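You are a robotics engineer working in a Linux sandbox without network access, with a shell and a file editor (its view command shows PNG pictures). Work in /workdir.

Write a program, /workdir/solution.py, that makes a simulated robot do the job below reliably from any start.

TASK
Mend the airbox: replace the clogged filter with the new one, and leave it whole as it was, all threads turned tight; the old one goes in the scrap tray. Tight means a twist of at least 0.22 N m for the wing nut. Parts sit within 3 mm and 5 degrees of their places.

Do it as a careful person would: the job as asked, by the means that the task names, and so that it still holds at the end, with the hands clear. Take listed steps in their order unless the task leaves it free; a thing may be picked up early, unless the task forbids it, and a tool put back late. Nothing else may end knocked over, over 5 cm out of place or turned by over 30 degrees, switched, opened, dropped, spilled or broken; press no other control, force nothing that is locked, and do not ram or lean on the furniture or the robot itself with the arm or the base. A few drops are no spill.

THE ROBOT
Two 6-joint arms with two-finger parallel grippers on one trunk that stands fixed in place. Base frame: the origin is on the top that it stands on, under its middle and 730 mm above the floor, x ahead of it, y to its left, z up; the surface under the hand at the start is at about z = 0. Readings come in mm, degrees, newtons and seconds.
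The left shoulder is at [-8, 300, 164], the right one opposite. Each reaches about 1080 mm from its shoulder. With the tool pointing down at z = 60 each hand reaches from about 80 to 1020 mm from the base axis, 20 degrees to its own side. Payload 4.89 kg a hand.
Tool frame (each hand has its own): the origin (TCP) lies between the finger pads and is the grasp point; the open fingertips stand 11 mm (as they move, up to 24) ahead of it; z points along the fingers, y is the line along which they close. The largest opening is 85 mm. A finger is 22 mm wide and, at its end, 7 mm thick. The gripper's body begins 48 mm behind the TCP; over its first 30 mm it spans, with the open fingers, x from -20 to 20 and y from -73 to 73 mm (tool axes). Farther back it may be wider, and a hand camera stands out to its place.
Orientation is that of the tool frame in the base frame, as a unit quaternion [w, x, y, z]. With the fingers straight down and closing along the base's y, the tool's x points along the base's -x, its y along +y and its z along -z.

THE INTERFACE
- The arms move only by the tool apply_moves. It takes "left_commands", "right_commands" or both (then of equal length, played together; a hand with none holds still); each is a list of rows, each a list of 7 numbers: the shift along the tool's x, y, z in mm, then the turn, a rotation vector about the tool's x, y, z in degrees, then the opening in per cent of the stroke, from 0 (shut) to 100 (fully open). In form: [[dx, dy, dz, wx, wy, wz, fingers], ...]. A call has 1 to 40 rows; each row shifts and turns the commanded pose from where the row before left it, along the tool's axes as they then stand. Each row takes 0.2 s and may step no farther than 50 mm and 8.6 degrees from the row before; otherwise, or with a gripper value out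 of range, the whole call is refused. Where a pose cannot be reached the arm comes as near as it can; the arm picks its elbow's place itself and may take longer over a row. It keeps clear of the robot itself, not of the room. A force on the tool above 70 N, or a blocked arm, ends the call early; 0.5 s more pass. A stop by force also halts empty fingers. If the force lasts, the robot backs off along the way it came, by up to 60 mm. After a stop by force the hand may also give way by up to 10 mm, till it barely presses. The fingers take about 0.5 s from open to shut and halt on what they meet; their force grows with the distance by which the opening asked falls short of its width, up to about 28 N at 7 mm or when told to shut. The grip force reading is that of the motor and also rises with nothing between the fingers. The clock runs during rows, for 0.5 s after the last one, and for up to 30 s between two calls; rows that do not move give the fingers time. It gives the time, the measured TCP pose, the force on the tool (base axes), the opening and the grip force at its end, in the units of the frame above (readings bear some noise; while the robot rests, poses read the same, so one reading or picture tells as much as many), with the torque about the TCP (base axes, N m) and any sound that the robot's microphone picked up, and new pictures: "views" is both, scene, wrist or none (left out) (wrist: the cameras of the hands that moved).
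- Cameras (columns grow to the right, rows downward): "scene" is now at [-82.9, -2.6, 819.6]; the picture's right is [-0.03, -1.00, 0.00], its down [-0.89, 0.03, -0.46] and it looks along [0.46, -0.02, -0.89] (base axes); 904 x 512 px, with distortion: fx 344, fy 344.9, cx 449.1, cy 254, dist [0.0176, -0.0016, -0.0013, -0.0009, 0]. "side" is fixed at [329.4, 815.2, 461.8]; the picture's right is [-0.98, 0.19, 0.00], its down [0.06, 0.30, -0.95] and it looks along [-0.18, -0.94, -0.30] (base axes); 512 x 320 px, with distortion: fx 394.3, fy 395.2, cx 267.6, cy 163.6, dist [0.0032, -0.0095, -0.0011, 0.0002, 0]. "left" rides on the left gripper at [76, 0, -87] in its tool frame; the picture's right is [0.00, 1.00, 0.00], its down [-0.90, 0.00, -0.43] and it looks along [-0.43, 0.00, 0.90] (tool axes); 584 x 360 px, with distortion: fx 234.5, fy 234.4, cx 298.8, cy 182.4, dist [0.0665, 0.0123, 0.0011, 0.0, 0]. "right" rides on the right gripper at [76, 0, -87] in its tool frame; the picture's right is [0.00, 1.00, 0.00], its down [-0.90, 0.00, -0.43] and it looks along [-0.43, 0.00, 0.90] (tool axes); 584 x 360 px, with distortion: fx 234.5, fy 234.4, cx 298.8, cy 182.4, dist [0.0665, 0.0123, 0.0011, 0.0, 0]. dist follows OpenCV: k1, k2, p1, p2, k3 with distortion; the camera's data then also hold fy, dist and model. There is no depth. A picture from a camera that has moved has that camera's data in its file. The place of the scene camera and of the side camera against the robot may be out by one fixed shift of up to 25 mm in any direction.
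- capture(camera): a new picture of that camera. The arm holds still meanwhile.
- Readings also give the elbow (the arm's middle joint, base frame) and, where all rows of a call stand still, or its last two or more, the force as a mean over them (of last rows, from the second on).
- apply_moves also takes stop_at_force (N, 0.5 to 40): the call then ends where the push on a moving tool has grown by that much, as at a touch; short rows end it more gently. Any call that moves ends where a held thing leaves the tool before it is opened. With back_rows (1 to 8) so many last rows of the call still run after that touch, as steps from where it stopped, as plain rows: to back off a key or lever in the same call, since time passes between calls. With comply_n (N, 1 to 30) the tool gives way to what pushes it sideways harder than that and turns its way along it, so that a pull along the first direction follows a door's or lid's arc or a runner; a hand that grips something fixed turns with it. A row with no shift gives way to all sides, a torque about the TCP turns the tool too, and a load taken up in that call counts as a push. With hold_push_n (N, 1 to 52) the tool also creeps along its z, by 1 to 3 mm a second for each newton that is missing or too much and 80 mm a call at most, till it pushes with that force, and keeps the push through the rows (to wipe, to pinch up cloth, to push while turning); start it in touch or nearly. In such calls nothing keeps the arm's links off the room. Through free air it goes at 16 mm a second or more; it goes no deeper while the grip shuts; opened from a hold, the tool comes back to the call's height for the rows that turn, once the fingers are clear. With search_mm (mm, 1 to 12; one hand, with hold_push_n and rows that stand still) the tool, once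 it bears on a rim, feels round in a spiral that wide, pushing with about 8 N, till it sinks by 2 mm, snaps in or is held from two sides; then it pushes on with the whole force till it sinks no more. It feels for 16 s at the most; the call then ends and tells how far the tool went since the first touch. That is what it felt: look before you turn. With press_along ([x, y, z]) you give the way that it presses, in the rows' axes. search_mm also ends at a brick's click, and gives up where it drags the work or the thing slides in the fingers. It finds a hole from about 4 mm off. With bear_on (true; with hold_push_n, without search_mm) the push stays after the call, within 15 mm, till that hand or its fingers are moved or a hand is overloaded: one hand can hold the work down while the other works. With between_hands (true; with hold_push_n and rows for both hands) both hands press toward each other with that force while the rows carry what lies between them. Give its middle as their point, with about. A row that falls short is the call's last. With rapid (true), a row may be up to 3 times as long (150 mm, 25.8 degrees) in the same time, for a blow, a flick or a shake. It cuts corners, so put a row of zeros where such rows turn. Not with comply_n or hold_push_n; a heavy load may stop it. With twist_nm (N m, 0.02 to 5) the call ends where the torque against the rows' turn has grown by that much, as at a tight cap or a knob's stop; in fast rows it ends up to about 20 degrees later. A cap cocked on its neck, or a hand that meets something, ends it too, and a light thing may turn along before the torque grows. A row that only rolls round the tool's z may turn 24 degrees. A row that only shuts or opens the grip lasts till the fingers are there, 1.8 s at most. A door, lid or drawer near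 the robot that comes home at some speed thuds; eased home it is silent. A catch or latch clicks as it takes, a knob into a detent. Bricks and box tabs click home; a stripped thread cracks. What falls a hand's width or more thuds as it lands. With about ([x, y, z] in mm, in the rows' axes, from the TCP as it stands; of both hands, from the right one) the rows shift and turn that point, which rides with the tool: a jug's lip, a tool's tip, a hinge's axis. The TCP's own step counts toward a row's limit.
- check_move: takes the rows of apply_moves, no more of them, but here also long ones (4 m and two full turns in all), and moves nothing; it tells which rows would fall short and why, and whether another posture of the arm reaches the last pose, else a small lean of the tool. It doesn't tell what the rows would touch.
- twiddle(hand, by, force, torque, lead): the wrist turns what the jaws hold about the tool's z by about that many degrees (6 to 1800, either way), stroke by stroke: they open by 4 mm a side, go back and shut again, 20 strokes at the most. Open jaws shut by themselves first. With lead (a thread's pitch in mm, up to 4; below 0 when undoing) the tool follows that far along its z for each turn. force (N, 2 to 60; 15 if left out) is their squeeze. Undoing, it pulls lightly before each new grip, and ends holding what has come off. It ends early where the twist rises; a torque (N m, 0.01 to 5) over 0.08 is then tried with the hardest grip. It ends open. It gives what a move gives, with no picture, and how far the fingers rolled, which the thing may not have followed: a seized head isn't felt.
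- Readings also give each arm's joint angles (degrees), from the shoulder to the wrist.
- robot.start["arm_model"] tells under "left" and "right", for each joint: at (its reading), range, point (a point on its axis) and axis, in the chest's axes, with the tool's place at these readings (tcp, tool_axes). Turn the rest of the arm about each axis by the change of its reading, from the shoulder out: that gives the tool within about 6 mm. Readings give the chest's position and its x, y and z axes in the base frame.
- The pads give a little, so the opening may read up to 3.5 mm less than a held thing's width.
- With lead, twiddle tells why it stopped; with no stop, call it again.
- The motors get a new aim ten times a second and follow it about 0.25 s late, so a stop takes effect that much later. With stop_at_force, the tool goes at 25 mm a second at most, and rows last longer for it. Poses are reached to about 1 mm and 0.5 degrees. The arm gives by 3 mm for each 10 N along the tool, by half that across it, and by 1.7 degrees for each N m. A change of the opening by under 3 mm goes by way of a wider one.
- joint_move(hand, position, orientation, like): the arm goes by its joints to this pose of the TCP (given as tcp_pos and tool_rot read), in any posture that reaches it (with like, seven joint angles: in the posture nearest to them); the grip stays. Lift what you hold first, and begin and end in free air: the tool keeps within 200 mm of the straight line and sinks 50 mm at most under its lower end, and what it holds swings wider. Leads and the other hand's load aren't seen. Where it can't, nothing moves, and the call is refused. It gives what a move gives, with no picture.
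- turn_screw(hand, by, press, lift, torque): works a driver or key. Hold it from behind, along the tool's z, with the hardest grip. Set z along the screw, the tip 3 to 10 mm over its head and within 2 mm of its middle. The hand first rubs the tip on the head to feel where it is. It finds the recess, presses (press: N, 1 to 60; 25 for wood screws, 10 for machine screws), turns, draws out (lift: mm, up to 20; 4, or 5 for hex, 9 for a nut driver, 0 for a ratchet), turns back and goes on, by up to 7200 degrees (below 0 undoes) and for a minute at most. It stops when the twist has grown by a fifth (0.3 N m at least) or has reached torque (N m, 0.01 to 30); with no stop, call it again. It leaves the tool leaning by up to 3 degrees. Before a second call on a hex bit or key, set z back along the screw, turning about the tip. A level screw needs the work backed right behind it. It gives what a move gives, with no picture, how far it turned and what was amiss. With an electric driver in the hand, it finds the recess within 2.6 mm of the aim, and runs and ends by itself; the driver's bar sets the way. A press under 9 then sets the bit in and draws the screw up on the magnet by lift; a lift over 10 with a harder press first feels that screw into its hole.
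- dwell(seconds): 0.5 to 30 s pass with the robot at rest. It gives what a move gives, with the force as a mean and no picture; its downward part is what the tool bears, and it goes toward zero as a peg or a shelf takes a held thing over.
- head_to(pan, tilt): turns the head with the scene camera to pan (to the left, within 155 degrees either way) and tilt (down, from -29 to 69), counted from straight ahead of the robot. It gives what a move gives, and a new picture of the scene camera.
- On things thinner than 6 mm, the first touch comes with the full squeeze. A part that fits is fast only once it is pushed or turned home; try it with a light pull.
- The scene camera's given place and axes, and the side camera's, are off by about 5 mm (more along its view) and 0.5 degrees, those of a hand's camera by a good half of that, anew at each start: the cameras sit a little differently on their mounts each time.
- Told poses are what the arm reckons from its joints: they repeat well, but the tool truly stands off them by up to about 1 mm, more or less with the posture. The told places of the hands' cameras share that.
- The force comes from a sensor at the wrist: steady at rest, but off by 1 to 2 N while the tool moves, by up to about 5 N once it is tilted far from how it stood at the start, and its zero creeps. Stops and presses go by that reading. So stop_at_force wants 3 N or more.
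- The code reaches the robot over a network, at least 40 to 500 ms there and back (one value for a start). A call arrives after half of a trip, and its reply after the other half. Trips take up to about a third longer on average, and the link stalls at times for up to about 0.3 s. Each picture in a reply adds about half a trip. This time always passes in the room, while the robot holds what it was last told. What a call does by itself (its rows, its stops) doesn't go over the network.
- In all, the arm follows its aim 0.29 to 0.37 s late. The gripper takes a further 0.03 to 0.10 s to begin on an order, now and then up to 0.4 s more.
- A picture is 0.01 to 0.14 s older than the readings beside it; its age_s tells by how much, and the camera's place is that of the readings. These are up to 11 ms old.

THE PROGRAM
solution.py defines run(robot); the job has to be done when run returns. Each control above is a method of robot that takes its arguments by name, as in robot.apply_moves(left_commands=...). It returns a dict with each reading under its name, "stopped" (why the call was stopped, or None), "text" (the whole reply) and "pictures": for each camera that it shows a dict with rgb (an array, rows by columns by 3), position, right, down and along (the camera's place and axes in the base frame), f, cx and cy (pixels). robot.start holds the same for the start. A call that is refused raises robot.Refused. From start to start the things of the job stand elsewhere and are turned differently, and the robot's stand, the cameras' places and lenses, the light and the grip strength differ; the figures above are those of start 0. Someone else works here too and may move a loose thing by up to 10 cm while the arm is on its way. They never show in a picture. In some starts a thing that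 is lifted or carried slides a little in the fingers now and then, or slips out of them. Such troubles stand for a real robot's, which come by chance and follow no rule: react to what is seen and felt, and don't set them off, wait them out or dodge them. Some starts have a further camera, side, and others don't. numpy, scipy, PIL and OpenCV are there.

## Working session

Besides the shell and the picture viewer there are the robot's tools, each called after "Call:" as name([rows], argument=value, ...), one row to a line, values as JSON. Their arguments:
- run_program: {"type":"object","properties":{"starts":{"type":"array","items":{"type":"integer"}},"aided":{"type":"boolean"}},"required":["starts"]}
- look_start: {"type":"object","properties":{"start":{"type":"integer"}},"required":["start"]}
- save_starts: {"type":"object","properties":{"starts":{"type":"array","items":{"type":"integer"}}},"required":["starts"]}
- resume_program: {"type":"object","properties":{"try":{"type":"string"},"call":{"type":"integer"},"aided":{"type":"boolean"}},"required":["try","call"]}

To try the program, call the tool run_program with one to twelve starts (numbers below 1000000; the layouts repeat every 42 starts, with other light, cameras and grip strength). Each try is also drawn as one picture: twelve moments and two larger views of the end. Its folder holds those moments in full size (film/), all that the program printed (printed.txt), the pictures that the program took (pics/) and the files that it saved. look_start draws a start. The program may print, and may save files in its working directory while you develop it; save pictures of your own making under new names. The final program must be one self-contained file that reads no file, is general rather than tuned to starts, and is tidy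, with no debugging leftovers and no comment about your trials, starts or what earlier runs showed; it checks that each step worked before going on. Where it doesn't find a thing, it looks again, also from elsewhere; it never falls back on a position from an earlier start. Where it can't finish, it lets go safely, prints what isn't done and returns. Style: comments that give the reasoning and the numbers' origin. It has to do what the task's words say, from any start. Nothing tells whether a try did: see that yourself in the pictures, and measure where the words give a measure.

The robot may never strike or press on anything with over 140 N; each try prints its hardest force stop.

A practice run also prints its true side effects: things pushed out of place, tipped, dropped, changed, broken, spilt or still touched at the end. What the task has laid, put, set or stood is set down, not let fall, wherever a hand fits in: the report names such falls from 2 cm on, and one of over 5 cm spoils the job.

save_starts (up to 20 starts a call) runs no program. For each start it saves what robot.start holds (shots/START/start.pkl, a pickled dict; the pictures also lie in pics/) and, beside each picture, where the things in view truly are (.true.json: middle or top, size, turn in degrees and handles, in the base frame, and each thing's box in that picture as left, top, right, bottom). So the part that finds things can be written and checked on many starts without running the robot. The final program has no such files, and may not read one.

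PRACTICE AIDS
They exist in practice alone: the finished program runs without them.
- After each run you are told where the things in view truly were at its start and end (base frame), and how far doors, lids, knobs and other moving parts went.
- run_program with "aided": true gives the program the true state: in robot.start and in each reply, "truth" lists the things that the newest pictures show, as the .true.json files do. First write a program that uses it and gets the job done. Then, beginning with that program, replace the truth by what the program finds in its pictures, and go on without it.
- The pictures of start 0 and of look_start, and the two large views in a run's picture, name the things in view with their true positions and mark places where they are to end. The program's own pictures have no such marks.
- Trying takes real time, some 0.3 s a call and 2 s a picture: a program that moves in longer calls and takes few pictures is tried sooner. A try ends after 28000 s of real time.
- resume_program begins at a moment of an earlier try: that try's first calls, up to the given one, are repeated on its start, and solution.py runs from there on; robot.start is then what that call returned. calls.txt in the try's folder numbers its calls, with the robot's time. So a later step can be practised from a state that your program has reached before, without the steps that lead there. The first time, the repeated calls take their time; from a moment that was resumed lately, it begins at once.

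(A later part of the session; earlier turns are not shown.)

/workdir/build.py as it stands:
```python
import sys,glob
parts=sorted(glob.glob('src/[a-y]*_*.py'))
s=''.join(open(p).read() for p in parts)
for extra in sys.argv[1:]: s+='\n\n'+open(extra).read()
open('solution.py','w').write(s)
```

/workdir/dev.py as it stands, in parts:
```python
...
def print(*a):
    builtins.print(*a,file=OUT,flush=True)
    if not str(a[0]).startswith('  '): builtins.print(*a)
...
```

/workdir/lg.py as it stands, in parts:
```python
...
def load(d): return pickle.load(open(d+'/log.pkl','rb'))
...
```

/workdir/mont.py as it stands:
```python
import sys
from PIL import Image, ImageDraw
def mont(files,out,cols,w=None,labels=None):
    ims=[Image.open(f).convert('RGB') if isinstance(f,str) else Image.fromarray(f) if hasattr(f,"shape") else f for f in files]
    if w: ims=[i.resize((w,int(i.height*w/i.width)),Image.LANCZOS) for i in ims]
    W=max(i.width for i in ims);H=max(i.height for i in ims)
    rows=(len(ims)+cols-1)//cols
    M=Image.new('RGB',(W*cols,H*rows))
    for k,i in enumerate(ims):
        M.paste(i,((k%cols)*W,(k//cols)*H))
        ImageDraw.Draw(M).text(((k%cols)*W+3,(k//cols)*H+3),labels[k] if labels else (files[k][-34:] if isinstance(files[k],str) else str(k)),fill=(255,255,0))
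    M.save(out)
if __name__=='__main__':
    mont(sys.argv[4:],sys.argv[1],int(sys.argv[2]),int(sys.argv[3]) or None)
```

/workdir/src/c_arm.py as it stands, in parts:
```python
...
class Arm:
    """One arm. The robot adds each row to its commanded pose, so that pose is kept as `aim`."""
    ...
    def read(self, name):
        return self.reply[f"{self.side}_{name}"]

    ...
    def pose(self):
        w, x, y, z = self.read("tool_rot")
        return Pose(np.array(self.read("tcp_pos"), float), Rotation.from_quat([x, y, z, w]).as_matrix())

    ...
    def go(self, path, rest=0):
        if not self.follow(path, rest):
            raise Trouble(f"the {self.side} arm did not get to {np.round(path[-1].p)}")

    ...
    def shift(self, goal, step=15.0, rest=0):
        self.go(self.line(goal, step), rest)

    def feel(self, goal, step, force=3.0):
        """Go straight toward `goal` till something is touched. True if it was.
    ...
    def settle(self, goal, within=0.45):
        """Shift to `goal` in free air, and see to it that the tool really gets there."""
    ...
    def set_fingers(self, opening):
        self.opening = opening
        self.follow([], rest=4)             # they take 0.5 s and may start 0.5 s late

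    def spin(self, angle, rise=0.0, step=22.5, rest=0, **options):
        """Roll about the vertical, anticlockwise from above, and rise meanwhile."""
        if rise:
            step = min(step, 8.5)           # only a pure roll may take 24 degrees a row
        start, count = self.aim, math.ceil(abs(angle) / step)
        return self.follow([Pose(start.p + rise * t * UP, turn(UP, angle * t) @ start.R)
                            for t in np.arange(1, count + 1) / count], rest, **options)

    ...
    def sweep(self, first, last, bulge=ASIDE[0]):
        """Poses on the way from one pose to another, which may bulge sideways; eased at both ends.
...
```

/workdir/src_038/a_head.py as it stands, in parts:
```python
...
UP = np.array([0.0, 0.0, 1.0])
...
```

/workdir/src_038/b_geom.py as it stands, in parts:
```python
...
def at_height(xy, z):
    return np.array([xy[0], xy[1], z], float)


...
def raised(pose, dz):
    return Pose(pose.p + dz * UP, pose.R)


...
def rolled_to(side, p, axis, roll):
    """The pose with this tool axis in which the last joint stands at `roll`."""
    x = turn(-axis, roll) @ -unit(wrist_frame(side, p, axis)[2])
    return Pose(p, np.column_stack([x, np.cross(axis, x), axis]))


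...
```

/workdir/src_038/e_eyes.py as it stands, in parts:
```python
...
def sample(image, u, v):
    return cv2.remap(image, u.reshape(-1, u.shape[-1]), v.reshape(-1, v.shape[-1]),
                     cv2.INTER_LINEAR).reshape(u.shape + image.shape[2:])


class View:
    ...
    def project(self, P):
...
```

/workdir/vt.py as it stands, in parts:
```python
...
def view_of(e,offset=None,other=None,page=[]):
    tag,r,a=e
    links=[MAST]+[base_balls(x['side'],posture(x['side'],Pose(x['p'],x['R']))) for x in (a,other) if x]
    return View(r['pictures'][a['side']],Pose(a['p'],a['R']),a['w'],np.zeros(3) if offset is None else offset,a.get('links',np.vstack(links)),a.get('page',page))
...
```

```bash
cd /workdir; for s in 16 81; do echo == $s; sed -n '/slipped/,$p' runs/041_start$s/out.txt | cut -c1-190 | head -28;  grep -B6 -m1 "it slipped" runs/041_start$s/out.txt | cut -c1-190; done; echo == 102; sed -n '12,40p' runs/041_start102/out.txt | cut -c1-190; cat lg.py vt.py
```

```text
== 16
wing nut: it slipped out of the fingers
   228.6 #9 let_go wing nut -> [130.3 -99.9 225. ] @[129.8 -99.2 280. ]/y-83/t180 w22.0 r165 F[ 0.7 -0.2 -0.5] T-0.01
   241.2 #11 find_fallen wing nut . . [130.2 -99.9 194.3] -> (0.53, [129.2 -99.5 167.9]/y100/t2) 
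   253.1 #13 find_fallen wing nut . . [130.2 -99.9 194.3] -> (0.70, [129.2 -99.6 167.6]/y101/t2) 
   253.1 #13 look_closely wing nut [129.2 -99.5 167.9]/y100/t2 -> True @[129.5 -99.5 256.3]/y-157/t180 w84.7 r90 F[ 0.7 -0.3 -0.6] T0.0
   253.1 #13 search wing nut [130.3 -99.9 225. ] -> None @[129.5 -99.5 256.3]/y-157/t180 w84.7 r90 F[ 0.7 -0.3 -0.6] T0.0
   277.0 #13 is_on_thread -> True @[142.6 -94.8 195.5]/y-158/t178 w10.8 r90 F[40.1 19.2  2.1] T-0.21
   292.3 #13 take wing nut -> RAISED @[ 129.7 -100.2  194.7]/y22/t180 w37.4 r-90 F[ 0.6 -0.2 -0.1] T0.02
wing nut: the fingers shut to 37.4 mm instead of 12.4
   297.4 #13 let_go wing nut -> [130.2 -99.9 167.6] @[ 129.8 -100.1  249.3]/y22/t180 w59.8 r-90 F[ 0.3 -0.1 -0.7] T-0.01
   307.4 #15 find_fallen wing nut . . [130.2 -99.9 194.3] -> (0.61, [129.4 -99.4 167.4]/y99/t2) 
   319.1 #17 find_fallen wing nut . . [130.2 -99.9 194.3] -> (0.56, [129.6 -99.4 167.3]/y99/t1) 
   319.1 #17 look_closely wing nut [129.4 -99.4 167.4]/y99/t2 -> False @[ 129.5 -100.   254.8]/y22/t180 w85.0 r-90 F[ 0.3 -0.1  0. ] T0.0
   319.1 #17 find_fallen wing nut . . [130.2 -99.9 194.3] -> (0.07, [60.   2.1  1.5]/y179/t6) 
   333.4 #19 find_fallen wing nut . . [130.2 -99.9 194.3] -> (0.19, [ 23.7 347.8   0. ]/y134/t0) 
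   346.7 #21 find_fallen wing nut . . [130.2 -99.9 194.3] -> (0.04, [ 434.6 -178.3    0. ]/y35/t0) 
   359.5 #23 find_fallen wing nut . . [130.2 -99.9 194.3] -> (0.09, [-61.6 103.3   9.2]/y-30/t112) 
   372.5 #25 find_fallen wing nut . . [130.2 -99.9 194.3] -> (0.05, [  -3.1 -381.7    0. ]/y52/t0) 
   386.2 #27 find_fallen wing nut . . [130.2 -99.9 194.3] -> (0.07, [601.2   5.3   0. ]/y-25/t0) 
   399.3 #29 find_fallen wing nut . . [130.2 -99.9 194.3] -> (0.01, [442.   21.1  12.7]/y-173/t115) 
   412.2 #31 find_fallen wing nut . . [130.2 -99.9 194.3] -> (0.20, [ 24.  347.9   0. ]/y135/t0) 
   428.8 #33 find_fallen wing nut . . [130.2 -99.9 194.3] -> (0.03, [ 482.6 -326.     1.7]/y77/t7) 
   428.8 #33 search wing nut [130.2 -99.9 167.6] -> RAISED @[ 362.1 -333.7  249. ]/y31/t180 w85.0 r-90 F[ 0.1 -0.1 -0.6] T0.01
Stopped: it is nowhere to be seen. Not done: take the wing nut off; take the cover off; put the clogged filter in the tray; fit the new filter; fit the cover; screw the wing nut on tight
   offsets {'left': array([ 0.2, -0.1, -1.6]), 'right': array([0., 0., 0.])} stud [130.2 -99.9 194.3]
   156.4 #9 is_on_thread -> True @[130.3 -99.9 193.8]/y-158/t180 w12.2 r90 F[ 0.1 -0.2 -0.8] T0.03
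   170.4 #9 is_on_thread -> True @[ 130.6 -100.   194.5]/y-158/t180 w12.2 r90 F[0.4 0.6 1.7] T0.03
   184.4 #9 is_on_thread -> True @[ 130.1 -100.3  194.2]/y-158/t180 w12.2 r90 F[-0.2  0.4 -0.4] T0.0
   201.7 #9 is_on_thread -> True @[ 129.8 -100.1  195.3]/y-158/t180 w12.2 r90 F[-2.7 -2.2 -0.4] T-0.02
   216.0 #9 is_on_thread -> False @[130.2 -99.7 197.4]/y-158/t180 w12.2 r90 F[ 0.4 -0.3 -0.6] T-0.02
   223.3 #9 take wing nut -> RAISED @[130.2 -99.8 225.5]/y-83/t180 w0.0 r165 F[ 0.  -0.2 -0.6] T0.0
wing nut: it slipped out of the fingers
== 81
wing nut: it slipped out of the fingers
   224.0 #9 let_go wing nut -> [191.1 219.3 135.3] @[191.1 219.7 191.5]/y49/t180 w22.1 r162 F[ 0.1 -1.1 -1.2] T-0.01
   236.2 #11 find_fallen wing nut . . [170.2 100.  194.8] -> (0.08, [361.4 320.4   9.2]/y38/t112) 
   249.7 #13 find_fallen wing nut . . [170.2 100.  194.8] -> (0.14, [ 377.8 -251.6    5.5]/y-78/t111) 
   262.5 #15 find_fallen wing nut . . [170.2 100.  194.8] -> (0.12, [363.  -68.5   7.8]/y131/t107) 
   274.7 #17 find_fallen wing nut . . [170.2 100.  194.8] -> (0.07, [-13.1 305.6   0. ]/y-156/t0) 
   287.4 #19 find_fallen wing nut . . [170.2 100.  194.8] -> (0.53, [-91.   12.9   9.2]/y-138/t112) 
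   306.4 #21 find_fallen wing nut . . [170.2 100.  194.8] -> (0.15, [-89.4  10.5   3.3]/y-65/t102) 
   306.4 #21 look_closely wing nut [-91.   12.9   9.2]/y-138/t112 -> False @[ -95.8 -109.2   85.4]/y4/t180 w85.1 r90 F[ 0.4 -0.9 -0.1] T0.02
   306.4 #21 find_fallen wing nut . . [170.2 100.  194.8] -> (0.34, [-95.5 153.1   9.2]/y66/t112) 
   306.4 #21 look_closely wing nut [-95.5 153.1   9.2]/y66/t112 -> False @[ -95.8 -109.2   85.4]/y4/t180 w85.1 r90 F[ 0.4 -0.9 -0.1] T0.02
   334.8 #23 find_fallen wing nut . . [170.2 100.  194.8] -> (0.27, [360.   -0.    9.2]/y47/t112) 
   348.1 #25 find_fallen wing nut . . [170.2 100.  194.8] -> (0.00, [433.6  19.4   9.2]/y-55/t112) 
   348.1 #25 look_closely wing nut [360.   -0.    9.2]/y47/t112 -> False @[367.3  -4.8  84.9]/y-51/t180 w85.1 r90 F[ 0.3 -1.1  0.3] T0.01
   348.1 #25 find_fallen wing nut . . [170.2 100.  194.8] -> (0.29, [361.    0.2   9.2]/y43/t112) 
   359.4 #27 find_fallen wing nut . . [170.2 100.  194.8] -> (0.00, [417.7  47.    9.2]/y-57/t112) 
   359.4 #27 look_closely wing nut [361.    0.2   9.2]/y43/t112 -> False @[368.   -5.1  84.9]/y128/t180 w85.1 r-90 F[ 1.  -1.   0.4] T0.01
   371.8 #29 find_fallen wing nut . . [170.2 100.  194.8] -> (0.13, [367.4 -40.7   9.2]/y109/t112) 
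   384.2 #31 find_fallen wing nut . . [170.2 100.  194.8] -> (0.13, [380.1 407.8   9.2]/y26/t112) 
   396.9 #33 find_fallen wing nut . . [170.2 100.  194.8] -> (0.05, [ 86.9 486.3   0. ]/y165/t0) 
   411.7 #35 find_fallen wing nut . . [170.2 100.  194.8] -> (0.17, [ 363.2 -260.5    9.2]/y141/t112) 
   423.9 #37 find_fallen wing nut . . [170.2 100.  194.8] -> (0.24, [372.8  63.7   0. ]/y91/t0) 
   437.2 #39 find_fallen wing nut . . [170.2 100.  194.8] -> (-0.00, [436.1 110.8   9.2]/y-50/t112) 
   437.2 #39 look_closely wing nut [372.8  63.7   0. ]/y91/t0 -> False @[373.4  64.8  88.7]/y134/t180 w85.1 r-90 F[ 1.  -1.4  0.5] T0.01
   437.2 #39 find_fallen wing nut . . [170.2 100.  194.8] -> (0.12, [ 371.1 -259.8    9.2]/y43/t112) 
   437.2 #39 search wing nut [191.1 219.3 135.3] -> RAISED @[373.4  64.8  88.7]/y134/t180 w85.1 r-90 F[ 1.  -1.4  0.5] T0.01
Stopped: it is nowhere to be seen. Not done: take the wing nut off; take the cover off; put the clogged filter in the tray; fit the new filter; fit the cover; screw the wing nut on tight
   offsets {'left': array([0., 0., 0.]), 'right': array([-2.3,  2.5,  1.6])} stud [170.2 100.  194.8]
   184.3 #9 is_on_thread -> True @[170.1 100.1 195. ]/y-27/t180 w12.4 r90 F[ 0.6 -0.5 -0.6] T0.02
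   197.4 #9 is_on_thread -> True @[170.4 100.  195.4]/y-26/t180 w12.4 r90 F[ 0.2 -1.7 -0.5] T0.02
   209.5 #9 is_on_thread -> False @[170.   99.9 197.9]/y-26/t180 w12.4 r90 F[-0.2 -0.4 -0.7] T0.0
   216.1 #9 take wing nut -> None @[170.   99.9 225.3]/y49/t180 w12.4 r165 F[ 0.3 -0.4 -1.2] T-0.01
   stop 219.3 [191.1 219.3 135.3]/y49/t180 stopped in row 10 (right hand): the held thing left the tool; the commanded pose is now th []
   219.3 #9 carry wing nut [265.2 -64.6   0. ]/y30/t0 35.00 -> RAISED @[191.1 219.3 135.3]/y49/t180 w0.0 r162 F[ 0.3 -0.8 -0.8] T0.0
wing nut: it slipped out of the fingers
== 102
   140.9 #9 is_on_thread -> True @[ 129.8 -100.1  193.6]/y-158/t180 w12.5 r90 F[0.  1.5 0.4] T0.03
   153.2 #9 is_on_thread -> True @[ 130.1 -100.2  194.3]/y-158/t180 w12.5 r90 F[0.  0.6 3.3] T0.02
   165.9 #9 is_on_thread -> True @[ 129.9 -100.2  194.2]/y-157/t180 w12.8 r90 F[-0.8  1.4  0.8] T0.05
   178.4 #9 is_on_thread -> True @[ 130.3 -100.1  194.8]/y-158/t180 w12.8 r90 F[-0.6  1.3  1.2] T0.05
   189.8 #9 is_on_thread -> False @[ 130.  -100.4  197.1]/y-158/t180 w12.8 r90 F[-0.1  0.7  0.7] T-0.01
   196.1 #9 take wing nut -> None @[ 129.8 -100.   225.1]/y-83/t180 w12.8 r165 F[-0.4  1.3  0.7] T-0.02
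wing nut: there is no free place for it
   207.8 #9 lift wing nut -> None @[ 129.6 -100.   240.3]/y-83/t180 w12.5 r165 F[-0.3  0.6  0.4] T-0.01
   stop 224.1 [130.2 -99.9 195.8]/y-83/t180 stopped in row 24 (left hand): the force on the tool changed by as much as was asked; the  []
   228.7 #9 let_go wing nut -> [ 129.9 -100.1  195.8] @[129.8 -99.7 250.5]/y-83/t180 w34.4 r165 F[-0.2  0.8  1.1] T-0.01
   239.9 #11 find_fallen wing nut . . [ 129.9 -100.1  194.2] -> (0.71, [130.1 -99.8 167.4]/y98/t1) 
   250.1 #13 find_fallen wing nut . . [ 129.9 -100.1  194.2] -> (0.77, [129.9 -99.4 167.7]/y98/t2) 
   250.1 #13 look_closely wing nut [130.1 -99.8 167.4]/y98/t1 -> True @[130.2 -99.7 255.6]/y-158/t180 w85.1 r90 F[-0.2  0.5  0.5] T0.0
   250.1 #13 search wing nut [ 129.9 -100.1  195.8] -> None @[130.2 -99.7 255.6]/y-158/t180 w85.1 r90 F[-0.2  0.5  0.5] T0.0
   270.8 #13 is_on_thread -> True @[145.1 -95.3 196.8]/y-157/t177 w0.0 r90 F[48.9 21.4  5.1] T-0.13
   283.9 #13 is_on_thread -> False @[ 130.1 -100.3  196.9]/y-158/t180 w14.1 r90 F[0.2 0.5 0.7] T0.0
   290.2 #13 take wing nut -> None @[ 130.2 -100.1  224.6]/y-83/t180 w14.1 r165 F[-0.4  0.3  0.7] T-0.01
wing nut: there is no free place for it
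   302.2 #13 lift wing nut -> None @[ 130.  -100.9  240.1]/y-83/t180 w14.1 r165 F[0.1 0.4 0.1] T-0.01
   stop 319.0 [130.  -99.9 194.5]/y-83/t180 stopped in row 25 (left hand): the force on the tool changed by as much as was asked; the  []
   323.6 #13 let_go wing nut -> [ 130.  -100.1  194.5] @[ 130.1 -100.2  249.5]/y-83/t180 w35.5 r165 F[0.2 0.9 0.8] T0.01
   335.3 #15 find_fallen wing nut . . [ 129.9 -100.3  194.2] -> (0.70, [130.2 -99.9 167.7]/y75/t2) 
   345.5 #17 find_fallen wing nut . . [ 129.9 -100.3  194.2] -> (0.64, [ 130.  -100.2  167.7]/y75/t2) 
   345.5 #17 look_closely wing nut [130.2 -99.9 167.7]/y75/t2 -> True @[ 130.4 -100.   256. ]/y-157/t180 w85.1 r90 F[0.1 1.1 0.8] T0.0
   345.5 #17 search wing nut [ 130.  -100.1  194.5] -> None @[ 130.4 -100.   256. ]/y-157/t180 w85.1 r90 F[0.1 1.1 0.8] T0.0
   368.7 #17 is_on_thread -> True @[145.6 -95.8 196.6]/y-157/t177 w0.0 r90 F[46.8 14.3  4.7] T-0.2
   379.3 #17 take wing nut -> RAISED @[ 125.4 -101.3  205.2]/y22/t179 w0.0 r-90 F[-8.4  7.3 22.9] T0.01
wing nut: the fingers shut to 0.0 mm instead of 12.4
   stop 383.1 [ 126.3 -100.5  204.5]/y22/t179 stopped in row 3 (left hand): the force on the tool changed by as much as was asked; the c []
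import pickle,sys,glob,numpy as np
from mont import mont
def load(d): return pickle.load(open(d+'/log.pkl','rb'))
if __name__=='__main__':
    L=load(sys.argv[1]);tags=sys.argv[4].split(',') if len(sys.argv)>4 else None
    ims=[];lab=[]
    for tag,r,a in L:
        if tags and not any(t in tag for t in tags): continue
        for k,p in r['pictures'].items(): ims.append(p['rgb']);lab.append(tag)
    mont(ims,'v/a.png',int(sys.argv[2]),int(sys.argv[3]),lab)
import glob,numpy as np,cv2,pickle,time,sys
src=''.join(open(p).read() for p in sorted(glob.glob('src/[a-e]*_*.py')))
exec(compile(src,'all','exec'))
from lg import load
from mont import mont
np.set_printoptions(precision=2,suppress=True,linewidth=200)
TN={'wing nut':'wing nut','cover':'airbox cover','clogged filter':'clogged filter','new filter':'new filter'}
def page_of(L):
    for e in L:
        t=truth_of(e,'leaflet')
        if t: P=upright(t['centre'],0,t['yaw']);s=SH['leaflet'];return [P.p+(s.middle+1.03*(s.edges-s.middle))@P.R.T]
    return []
def view_of(e,offset=None,other=None,page=[]):
    tag,r,a=e
    links=[MAST]+[base_balls(x['side'],posture(x['side'],Pose(x['p'],x['R']))) for x in (a,other) if x]
    return View(r['pictures'][a['side']],Pose(a['p'],a['R']),a['w'],np.zeros(3) if offset is None else offset,a.get('links',np.vstack(links)),a.get('page',page))
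def survey_views(L):
    st={e[2]['side']:e[2] for e in L[:2]};V=[]
    for e in L:
        st[e[2]['side']]=e[2];V.append(view_of(e,None,[x for k,x in st.items() if k!=e[2]['side']][0]))
    return V
def truth_of(e,name):
    for t in e[1]['truth']:
        if t['name']==TN.get(name,name) and ('centre' in t or name=='scrap tray'): return t
def tpose(t):
    if 'top' in t: return upright(t['top'],0,t['yaw'])
    return upright(t['centre'],t['centre'][2]-t['size'][2]/2,t['yaw'])
def draw(v,shape,pose,zoom=3,pad=1.3,col=(0,255,0),size=None):
    im=np.clip(255*(v.picture['rgb']/255.)**.7,0,255).astype('u1')
    mid=pose.p+pose.R@shape.middle;u0,v0=v.project(mid[None]);h=size or max(12,shape.size*.5*pad*1.3*234/max(((mid-v.position)@v.axes[:,2]),30));z=160/h*zoom/3
    M=np.float32([[z,0,-(u0[0]-h)*z],[0,z,-(v0[0]-h)*z]]);n=int(2*h*z)
    out=cv2.warpAffine(im,M,(n,n),flags=cv2.INTER_CUBIC)
    E,a,b,w=v.contour(shape,pose);u,t=v.project(pose.p+E@pose.R.T)
    for x,y,k in zip(u,t,w):
        if k>0: cv2.circle(out,(int(round((x-u0[0]+h)*z*4)),int(round((y-v0[0]+h)*z*4))),3,col,-1,cv2.LINE_AA,2)
    return out
SH={'cover':cover_shape(),'new filter':filter_shape(ORANGE,YELLOW),'clogged filter':filter_shape(BROWN,BLACK),'scrap tray':tray_shape(),'leaflet':leaflet_shape(),'wing nut':nut_shape()}
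PARTS={p.name:p for p in new_parts()};EY=Eyes.__new__(Eyes)
```

```bash
cd /workdir && grep -l "Job" t*.py | tail -3; cat $(grep -l "Job" t*.py | tail -1) | head -50; head -8 runs/041_start102/out.txt | cut -c1-200; sed -n '/no way to it/,$p' runs/041_start102/out.txt | cut -c1-180 | head -40; grep -B12 -m1 "cover: there is no way" runs/041_start102/out.txt | cut -c1-180
```

```text
   12.0 #5 find_standing . 78.00 0.50 -> [130.3 -99.6  78. ]/y0/t0 
   12.0 #5 find_standing . 0.00 1.00 . -> [142.8 227.4   0. ]/y89/t0 
   12.0 #5 find_standing . 0.00 1.40 . -> [340.1  10.6   0. ]/y-93/t0 
   12.0 #5 make_way -> None @[339.4 230.3 479.8]/y89/t180 w85.1 r-80 F[-0.3  0.2  0. ] T0.01
   55.3 #9 find_stud cover wing nut . -> [130.4 -99.5 164. ]/y90/t0 
   55.3 #9 find_standing . 0.00 0.50 -> [ 236.9 -340.5    0. ]/y0/t0 
   77.0 #9 is_on_thread -> True @[ 129.7 -100.   190.4]/y-157/t180 w12.8 r90 F[-2.4 -0.5  0.9] T0.03
   89.9 #9 is_on_thread -> True @[ 129.3 -100.2  191.5]/y-157/t180 w12.5 r90 F[-2.5 -4.   1.3] T0.0
cover: there is no way to it
   982.6 #59 let_go cover -> [ 129.8 -100.    78. ] @[ 238.7 -220.7  136.4]/y99/t180 w83.2 r-19 F[-0.4  0.5  0.8] T-0.02
   996.1 #61 find_fallen cover . . [ 129.8 -100.   194.2] -> (1.61, [ 130.4 -100.4   77.3]/y-12/t1) 
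   1005.6 #63 find_fallen cover . . [ 129.8 -100.   194.2] -> (0.76, [ 139.3 -101.1   74.2]/y71/t32) 
   1005.6 #63 look_closely cover [ 130.4 -100.4   77.3]/y-12/t1 -> True @[129.7 -99.6 224.3]/y24/t180 w83.2 r-89 F[-0.5  1.   2.4] T0.02
   1005.6 #63 search cover [ 129.8 -100.    78. ] -> None @[129.7 -99.6 224.3]/y24/t180 w83.2 r-89 F[-0.5  1.   2.4] T0.02
   1005.6 #63 make_way cover -> None @[129.7 -99.6 224.3]/y24/t180 w83.2 r-89 F[-0.5  1.   2.4] T0.02
   1013.3 #63 approach cover . -> (P38.0/73.0, [  89.3 -103.   158.5]/y-178/t172) @[  81.2 -103.6  213.3]/y-177/t172 w62.4 r79 F[-0.6  0.3  1.2] T0.0
   stop 1020.1 [  89.5 -103.4  160.1]/y-177/t172 stopped in row 9 (left hand): the force on the tool changed by as much as was asked; the c []
   1020.1 #63 take cover -> RAISED @[  89.5 -103.4  160.1]/y-177/t172 w62.4 r78 F[-0.7  2.   1.4] T0.06
cover: the fingers met something on their way down
   1024.9 #63 let_go cover -> [ 139.3 -101.1   74.2] @[  81.8 -103.7  215.3]/y-178/t172 w84.5 r79 F[ 0.3 -0.3  1.5] T-0.02
   1034.3 #65 find_fallen cover . . [ 129.8 -100.   194.2] -> (1.71, [ 130.6 -101.    78.3]/y-21/t0) 
   1043.7 #67 find_fallen cover . . [ 129.8 -100.   194.2] -> (0.82, [ 150.9 -105.3   85.2]/y50/t32) 
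   1043.7 #67 look_closely cover [ 130.6 -101.    78.3]/y-21/t0 -> True @[ 130.8 -100.7  226. ]/y-157/t180 w84.5 r90 F[-0.5  1.3  1.2] T0.01
   1043.7 #67 search cover [ 139.3 -101.1   74.2] -> None @[ 130.8 -100.7  226. ]/y-157/t180 w84.5 r90 F[-0.5  1.3  1.2] T0.01
   1043.7 #67 make_way cover -> None @[ 130.8 -100.7  226. ]/y-157/t180 w84.5 r90 F[-0.5  1.3  1.2] T0.01
   1051.8 #67 approach cover . -> (P38.0/73.0, [101.1 -97.2 169.2]/y33/t158) @[ 90.  -80.4 221. ]/y33/t158 w62.4 r-74 F[-0.7 -0.2  2.6] T0.04
   1051.8 #68 find_again cover . False -> (0.73, [131.1 -88.4  85.2]/y-98/t32) 
   1051.8 #68 make_way cover -> None @[ 90.  -80.4 221. ]/y33/t158 w62.4 r-74 F[-0.7 -0.2  2.6] T0.04
   1057.4 #68 approach cover . -> (P38.0/73.0, [ 124.1 -138.1  168.5]/y82/t160) @[ 121.8 -156.9  221.7]/y82/t160 w62.4 r-23 F[-1.1  1.8 -0.2] T-0.05
   1068.3 #68 close_on cover P38.0/73.0 -> RAISED @[ 124.4 -139.   174.1]/y82/t160 w0.0 r-24 F[-0.9  0.1 11.4] T-0.05
   1068.3 #68 take cover -> RAISED @[ 124.4 -139.   174.1]/y82/t160 w0.0 r-24 F[-0.9  0.1 11.4] T-0.05
cover: the fingers shut to 0.0 mm instead of 38.0
   1073.3 #68 let_go cover -> [131.1 -88.4  85.2] @[ 121.5 -156.3  220.4]/y82/t160 w22.1 r-23 F[-0.4  1.9  0.6] T-0.03
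   1085.0 #70 find_fallen cover . . [ 129.8 -100.   194.2] -> (0.85, [140.9 -97.7  74. ]/y64/t33) 
   1094.6 #72 find_fallen cover . . [ 129.8 -100.   194.2] -> (1.67, [131.2 -99.2  77.5]/y21/t0) 
   1094.6 #72 look_closely cover [140.9 -97.7  74. ]/y64/t33 -> True @[ 118.4 -103.   213.5]/y21/t180 w85.1 r-90 F[0.2 0.6 1.2] T-0.01
   1094.6 #72 search cover [131.1 -88.4  85.2] -> None @[ 118.4 -103.   213.5]/y21/t180 w85.1 r-90 F[0.2 0.6 1.2] T-0.01
   1094.6 #72 make_way cover -> None @[ 118.4 -103.   213.5]/y21/t180 w85.1 r-90 F[0.2 0.6 1.2] T-0.01
   1099.0 #72 approach cover . -> (P38.0/73.0, [ 129.8 -100.   173. ]/y90/t180) @[130.  -99.5 228. ]/y90/t180 w62.4 r-23 F[-0.5  0.   0.5] T0.0
   1110.2 #72 close_on cover P38.0/73.0 -> None @[129.8 -99.6 173.1]/y90/t180 w37.1 r-22 F[0.3 0.4 1.4] T0.01
   1115.6 #72 lift cover -> None @[129.9 -99.1 285.6]/y90/t180 w37.1 r-22 F[-0.3  1.4 -0.1] T-0.02
   1115.6 #73 in_hand cover . [-0.8  0.  95.4]/y0/t180 -> (0.86, [-0.4  0.  95. ]/y-0/t179) 
   1115.6 #73 take cover -> None @[129.9 -99.1 285.6]/y90/t180 w37.1 r-22 F[-0.3  1.4 -0.1] T-0.02
   1115.6 #73 carry cover [ 367.3 -299.2    0. ]/y150/t0 35.00 -> False @[129.9 -99.1 285.6]/y90/t180 w37.1 r-22 F[-0.3  1.4 -0.1] T-0.02
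   1120.3 #74 in_hand cover . [-0.4  0.  95. ]/y-0/t179 -> (0.81, [-0.4  0.  94.9]/y-0/t179) 
   1121.7 #74 carry cover [159.3  67.5   0. ]/y90/t0 35.00 -> True @[159.3  66.7 129.3]/y90/t179 w37.1 r-37 F[-0.7 -0.2  0.7] T0.0
   1121.7 #75 in_hand cover . [-0.4  0.  94.9]/y-0/t179 -> (0.79, [-0.5  0.  94.7]/y0/t179) 
   stop 1127.5 [159.5  66.7  95.2]/y90/t179 stopped in row 20 (left hand): the force on the tool changed by as much as was asked; the  []
   949.3 #57 find_again wing nut . False -> (0.60, [231.2   9.5   0. ]/y83/t0) 
   954.6 #58 find_again wing nut . False -> (0.59, [230.4   9.7   0. ]/y83/t0) 
   958.0 #58 close_on wing nut P38.0/3.5 -> None @[224.4  10.   26.2]/y-180/t180 w38.1 r51 F[-0.6  0.7  1.9] T-0.01
   960.3 #58 lift wing nut -> None @[224.8  10.5  66.1]/y-180/t180 w38.1 r51 F[0.3 0.4 1.4] T-0.02
   960.3 #58 take wing nut -> None @[224.8  10.5  66.1]/y-180/t180 w38.1 r51 F[0.3 0.4 1.4] T-0.02
   967.1 #58 carry wing nut [ 239.1 -230.2    0. ]/y0/t0 35.00 -> True @[ 239.  -220.7   61.6]/y99/t180 w38.1 r-19 F[-0.2  0.7  2. ] T0.02
   stop 973.0 [ 239.2 -221.    26.2]/y99/t180 stopped in row 21 (left hand): the force on the tool changed by as much as was asked; the  []
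   976.2 #58 stand wing nut [ 239.1 -230.2    0. ]/y0/t0 -> None @[ 239.2 -220.9   81.1]/y99/t180 w60.5 r-19 F[-0.6  0.7  1.4] T-0.02
   976.2 #59 find_again wing nut . False -> (0.78, [ 241.2 -227.2    0. ]/y0/t0) 
   976.2 #59 make_way cover -> None @[ 239.2 -220.9   81.1]/y99/t180 w60.5 r-19 F[-0.6  0.7  1.4] T-0.02
   976.2 #59 approach cover . -> RAISED @[ 239.2 -220.9   81.1]/y99/t180 w60.5 r-19 F[-0.6  0.7  1.4] T-0.02
   976.2 #59 take cover -> RAISED @[ 239.2 -220.9   81.1]/y99/t180 w60.5 r-19 F[-0.6  0.7  1.4] T-0.02
cover: there is no way to it
```

```bash
cd /workdir && python3 - <<'E'
from lg import load
from mont import mont
L=load('runs/041_start81')
idx=[6,7,8,9,10,11,14,15,16]
mont([list(L[i][1]['pictures'].values())[0]['rgb'] for i in idx],'v/a.png',3,520,[str(i) for i in idx])
E
```

```text
(no output)
```

View /workdir/v/a.png

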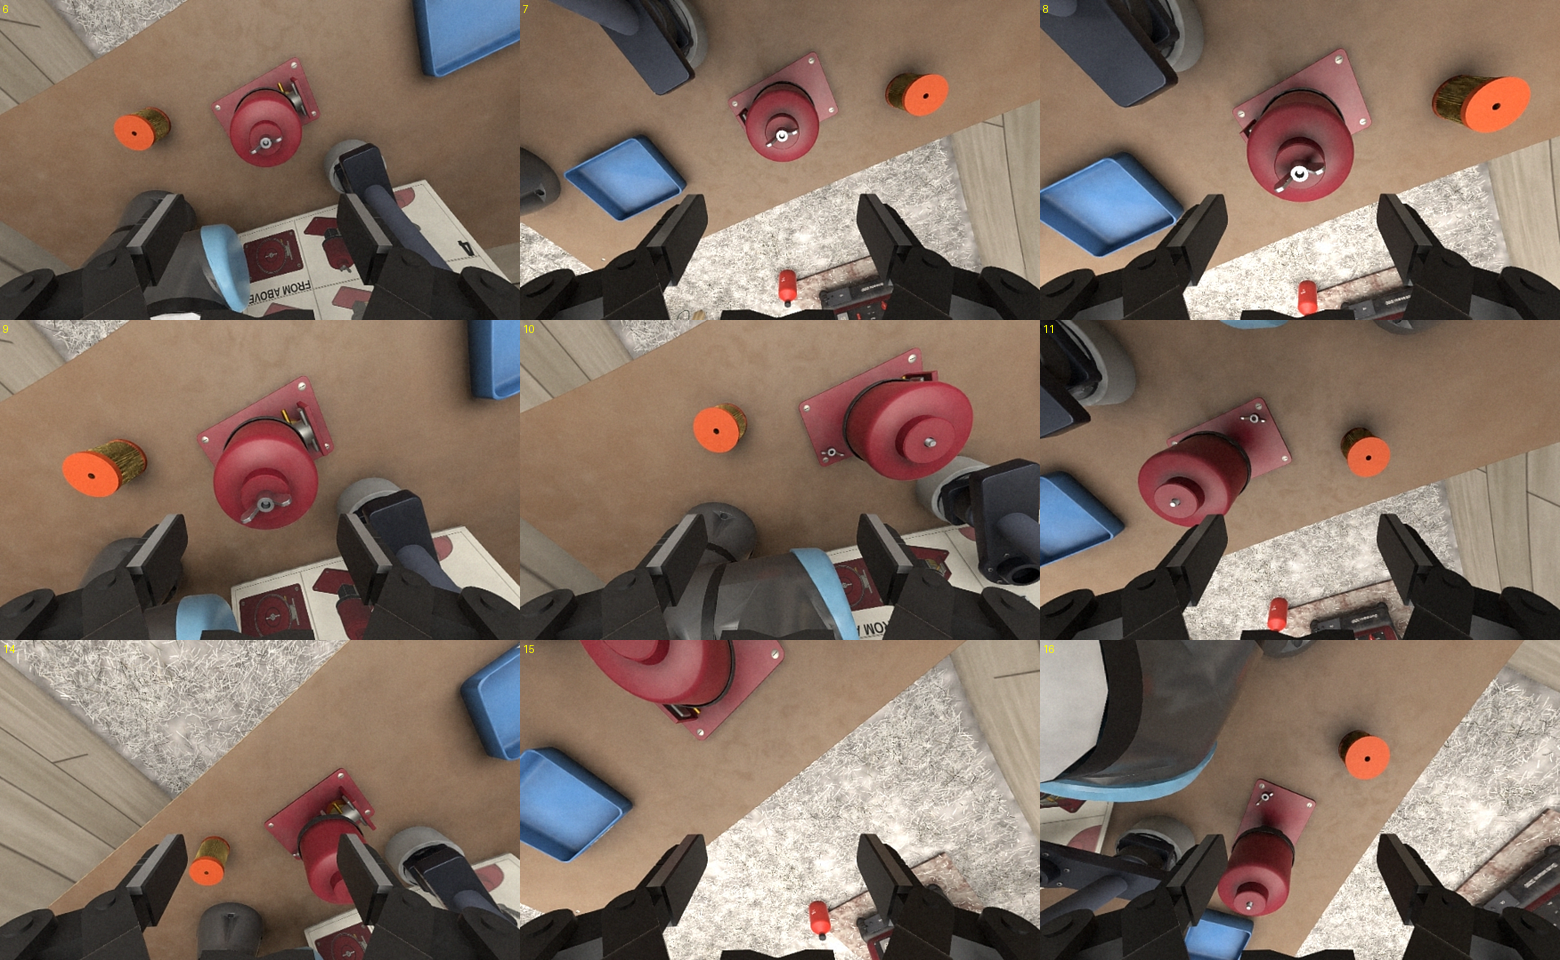

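```bash
cd /workdir
awk '$2>245 && $2<275' runs/041_start102/calls.txt | tr '\n' ';'
cat > x6.py <<'E'
np.set_printoptions(precision=2,suppress=True,linewidth=200)
def run(robot):
    arm=Arm(robot,'left');stud=np.array([129.9,-100.1,0])
    def say(s): print(s,arm.reply['t'],arm.pose.p,arm.aim.p,'r',round(arm.roll),'w',arm.width,'F',arm.force,'M',arm.read('moment'),arm.reply['stopped'])
    over=lambda z,r: rolled_to('left',at_height(stud,z),-UP,r)
    z=167.7+26.5;roll=-16
    arm.opening=47;arm.go(arm.sweep(arm.aim,over(z+30,roll)));say('over')
    arm.settle(over(z+25,roll));say('settle')
    arm.feel(over(z,roll),4.,5.);say('down')
    arm.settle(over(z,roll));say('settle')
    arm.set_fingers(0);say('shut')
    for k in range(7):
        arm.spin(15,rest=3);say('spin')
E
python3 build.py x6.py
```

```text
120 250.1 s apply_moves;121 250.1 s capture;122 251.0 s check_move;123 255.9 s apply_moves;124 257.1 s apply_moves;125 258.4 s apply_moves;126 260.5 s apply_moves;127 261.6 s apply_moves;128 262.9 s apply_moves;129 264.2 s apply_moves;130 266.1 s apply_moves;131 268.4 s apply_moves;132 269.9 s apply_moves;133 270.8 s apply_moves;134 272.7 s apply_moves;
```

Call:
resume_program(try="041_start102", call=121, aided=true)

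```text
start 102: the program ran to its end; ended at 272 s after 12 calls; force stops 0; side effects: cleaner nut is still touched; picture: runs/042_start102/film.png
truly, at the start (base frame, mm): new filter middle [237.0, -342.0, 33.0], turned 132.0 degrees; airbox cover middle [130.0, -100.0, 121.0], turned -90.0 degrees; wing nut middle [130.0, -100.0, 174.0], turned -90.0 degrees; scrap tray top [140.0, 230.0, 4.0], turned -90.0 degrees; leaflet middle [340.0, 12.0, 133.0], turned -92.0 degrees
truly, at the end (base frame, mm): new filter middle [237.0, -342.0, 33.0], turned 132.0 degrees; airbox cover middle [130.0, -100.0, 121.0], turned -90.0 degrees; wing nut middle [130.0, -100.0, 178.0], turned -81.0 degrees; scrap tray top [140.0, 230.0, 4.0], turned -90.0 degrees; leaflet middle [340.0, 12.0, 133.0], turned -92.0 degrees; scrap tray middle [140.0, 230.0, 15.0], turned -90.0 degrees
over 254.7 [130.  -99.9 224.3] [ 129.9 -100.1  224.2] r -16 w 47.2 F [-0.3  0.6  1.4] M [-0.09, 0.0, 0.0] None
settle 255.8 [130.2 -99.8 219. ] [ 129.9 -100.1  219.2] r -16 w 47.2 F [-0.3  0.7  0.8] M [-0.12, -0.03, 0.0] None
down 257.9 [ 130.  -100.   194.2] [ 129.9 -100.1  194.2] r -16 w 47.2 F [-0.4  1.2  1. ] M [-0.18, -0.02, 0.01] None
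settle 259.0 [130.  -99.9 194.2] [ 129.9 -100.1  194.2] r -16 w 47.2 F [-0.47  0.98  1.11] M [-0.16, -0.04, 0.03] None
shut 260.9 [129.9 -99.9 194.5] [ 129.9 -100.1  194.2] r -16 w 12.8 F [-0.82  0.99  1.57] M [-0.09, 0.01, 0.01] None
spin 262.4 [ 129.9 -100.   195.2] [ 129.9 -100.1  194.2] r -1 w 13.1 F [-0.18  0.57  3.9 ] M [-0.01, 0.03, -0.19] None
spin 263.9 [ 129.9 -100.1  195.7] [ 129.9 -100.1  194.2] r 13 w 13.6 F [-0.28  0.78  5.1 ] M [0.0, -0.04, -0.79] None
spin 265.4 [ 129.9 -100.3  195.3] [ 129.9 -100.1  194.2] r 26 w 20.8 F [1.08 0.29 3.9 ] M [-0.05, -0.02, -1.82] None
spin 266.9 [ 129.9 -100.   194.7] [ 129.9 -100.1  194.2] r 39 w 30.4 F [ 2.67 -1.26  2.11] M [-0.04, 0.04, -2.96] None
spin 268.4 [122.3 -94.8 192.9] [ 129.9 -100.1  194.2] r 58 w 27.5 F [-22.64  17.81   4.15] M [-0.04, 0.38, -0.81] None
spin 269.9 [118.2 -95.4 192.1] [ 129.9 -100.1  194.2] r 73 w 25.6 F [-35.    15.29   3.05] M [-0.4, 0.46, -0.53] None
spin 271.5 [ 117.4 -105.1  193.9] [ 129.9 -100.1  194.2] r 89 w 11.2 F [-39.22 -21.96   1.37] M [-0.44, 0.84, -0.23] None
```

```bash
cd /workdir && python3 - <<'E'
s=open('x6.py').read()
s=s[:s.index("    for k in range(7)")]+"""    for k in range(6):
        arm.shift(raised(arm.aim,1.25),rest=3);say('pull')
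    arm.shift(raised(arm.aim,15),rest=3);say('up')
"""
open('x6.py','w').write(s)
E
python3 build.py x6.py
```

```text
(no output)
```

Call:
resume_program(try="041_start102", call=121, aided=true)

```text
start 102: the program ran to its end; ended at 271 s after 12 calls; force stops 0; side effects: cleaner nut is still touched; picture: runs/043_start102/film.png
truly, at the start (base frame, mm): new filter middle [237.0, -342.0, 33.0], turned 132.0 degrees; airbox cover middle [130.0, -100.0, 121.0], turned -90.0 degrees; wing nut middle [130.0, -100.0, 174.0], turned -90.0 degrees; scrap tray top [140.0, 230.0, 4.0], turned -90.0 degrees; leaflet middle [340.0, 12.0, 133.0], turned -92.0 degrees
truly, at the end (base frame, mm): new filter middle [237.0, -342.0, 33.0], turned 132.0 degrees; airbox cover middle [130.0, -100.0, 121.0], turned -90.0 degrees; wing nut middle [130.0, -100.0, 200.0], turned -82.0 degrees; scrap tray top [140.0, 230.0, 4.0], turned -90.0 degrees; leaflet middle [340.0, 12.0, 133.0], turned -92.0 degrees; scrap tray middle [140.0, 230.0, 15.0], turned -90.0 degrees
over 254.7 [130.2 -99.9 224.2] [ 129.9 -100.1  224.2] r -16 w 47.2 F [-0.3  0.6  1.4] M [-0.09, 0.0, 0.0] None
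settle 255.8 [130.  -99.9 219.2] [ 129.9 -100.1  219.2] r -16 w 47.2 F [-0.3  0.7  0.8] M [-0.12, -0.03, 0.0] None
down 257.9 [ 130.1 -100.   194.2] [ 129.9 -100.1  194.2] r -16 w 47.2 F [-0.4  1.2  1. ] M [-0.18, -0.02, 0.01] None
settle 259.0 [130.1 -99.9 194.2] [ 129.9 -100.1  194.2] r -16 w 47.2 F [-0.47  0.98  1.11] M [-0.16, -0.04, 0.03] None
shut 260.9 [130.  -99.9 194.5] [ 129.9 -100.1  194.2] r -16 w 12.8 F [-0.82  0.99  1.57] M [-0.09, 0.01, 0.01] None
pull 262.4 [130.  -99.7 195.6] [ 129.9  -100.1   195.45] r -16 w 12.8 F [-0.28  0.37 -1.45] M [0.0, 0.03, -0.01] None
pull 263.9 [129.9 -99.9 196.7] [ 129.9 -100.1  196.7] r -16 w 12.8 F [0.16 0.31 1.21] M [-0.02, 0.04, -0.01] None
pull 265.4 [129.9 -99.9 197.5] [ 129.9  -100.1   197.95] r -16 w 12.8 F [0.18 0.62 1.34] M [-0.08, 0.03, -0.03] None
pull 266.9 [130.1 -99.7 198.9] [ 129.9 -100.1  199.2] r -16 w 12.8 F [-0.01  0.6   0.77] M [-0.1, 0.06, -0.02] None
pull 268.4 [129.9 -99.9 199.9] [ 129.9  -100.1   200.45] r -16 w 12.8 F [0.21 0.71 0.73] M [-0.09, 0.06, -0.02] None
pull 269.9 [129.9 -99.7 201. ] [ 129.9 -100.1  201.7] r -16 w 12.8 F [0.04 1.   0.51] M [-0.17, -0.02, -0.02] None
up 271.4 [129.8 -99.7 216.1] [ 129.9 -100.1  216.7] r -16 w 12.8 F [-0.11  1.04  0.94] M [-0.14, 0.0, -0.01] None
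```

```bash
cd /workdir && cat > t47.py <<'E'
from vt import *
def ortho(v,c,z,half=110,s=2):
    xs=np.arange(-half,half,1/s);P=np.array([[(c[0]-a,c[1]-b,z) for b in xs] for a in xs])
    im=sample(np.clip(255*(v.picture['rgb']/255.)**.6,0,255).astype('u1'),*v.project(P)).copy()
    for k in range(-100,101,20):
        i=int((k+half)*s);im[i,::4]=(0,255,0);im[::4,i]=(0,255,0)
    return im
L=load('runs/041_start81')
ims=[ortho(view_of(L[i]),(170,100),6) for i in (6,10,11,14,15,16)]
L=load('runs/041_start102')
ims+=[ortho(view_of(L[i]),(130,-100),6) for i in (2,3,6)]
mont(ims,'v/a.png',3,440,[str(i) for i in range(9)])
E
OMP_NUM_THREADS=1 python3 t47.py; ls shots/0/pics shots/3/pics shots/17/pics
```

```text
shots/0/pics:
000_left.json
000_left.png
000_left.true.json
000_right.json
000_right.png
000_right.true.json
000_scene.json
000_scene.png
000_scene.true.json
000_side.json
000_side.png
000_side.true.json

shots/17/pics:
000_left.json
000_left.png
000_left.true.json
000_right.json
000_right.png
000_right.true.json
000_scene.json
000_scene.png
000_scene.true.json
000_side.json
000_side.png
000_side.true.json

shots/3/pics:
000_left.json
000_left.png
000_left.true.json
000_right.json
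000_right.png
000_right.true.json
000_scene.json
000_scene.png
000_scene.true.json
000_side.json
000_side.png
000_side.true.json
```

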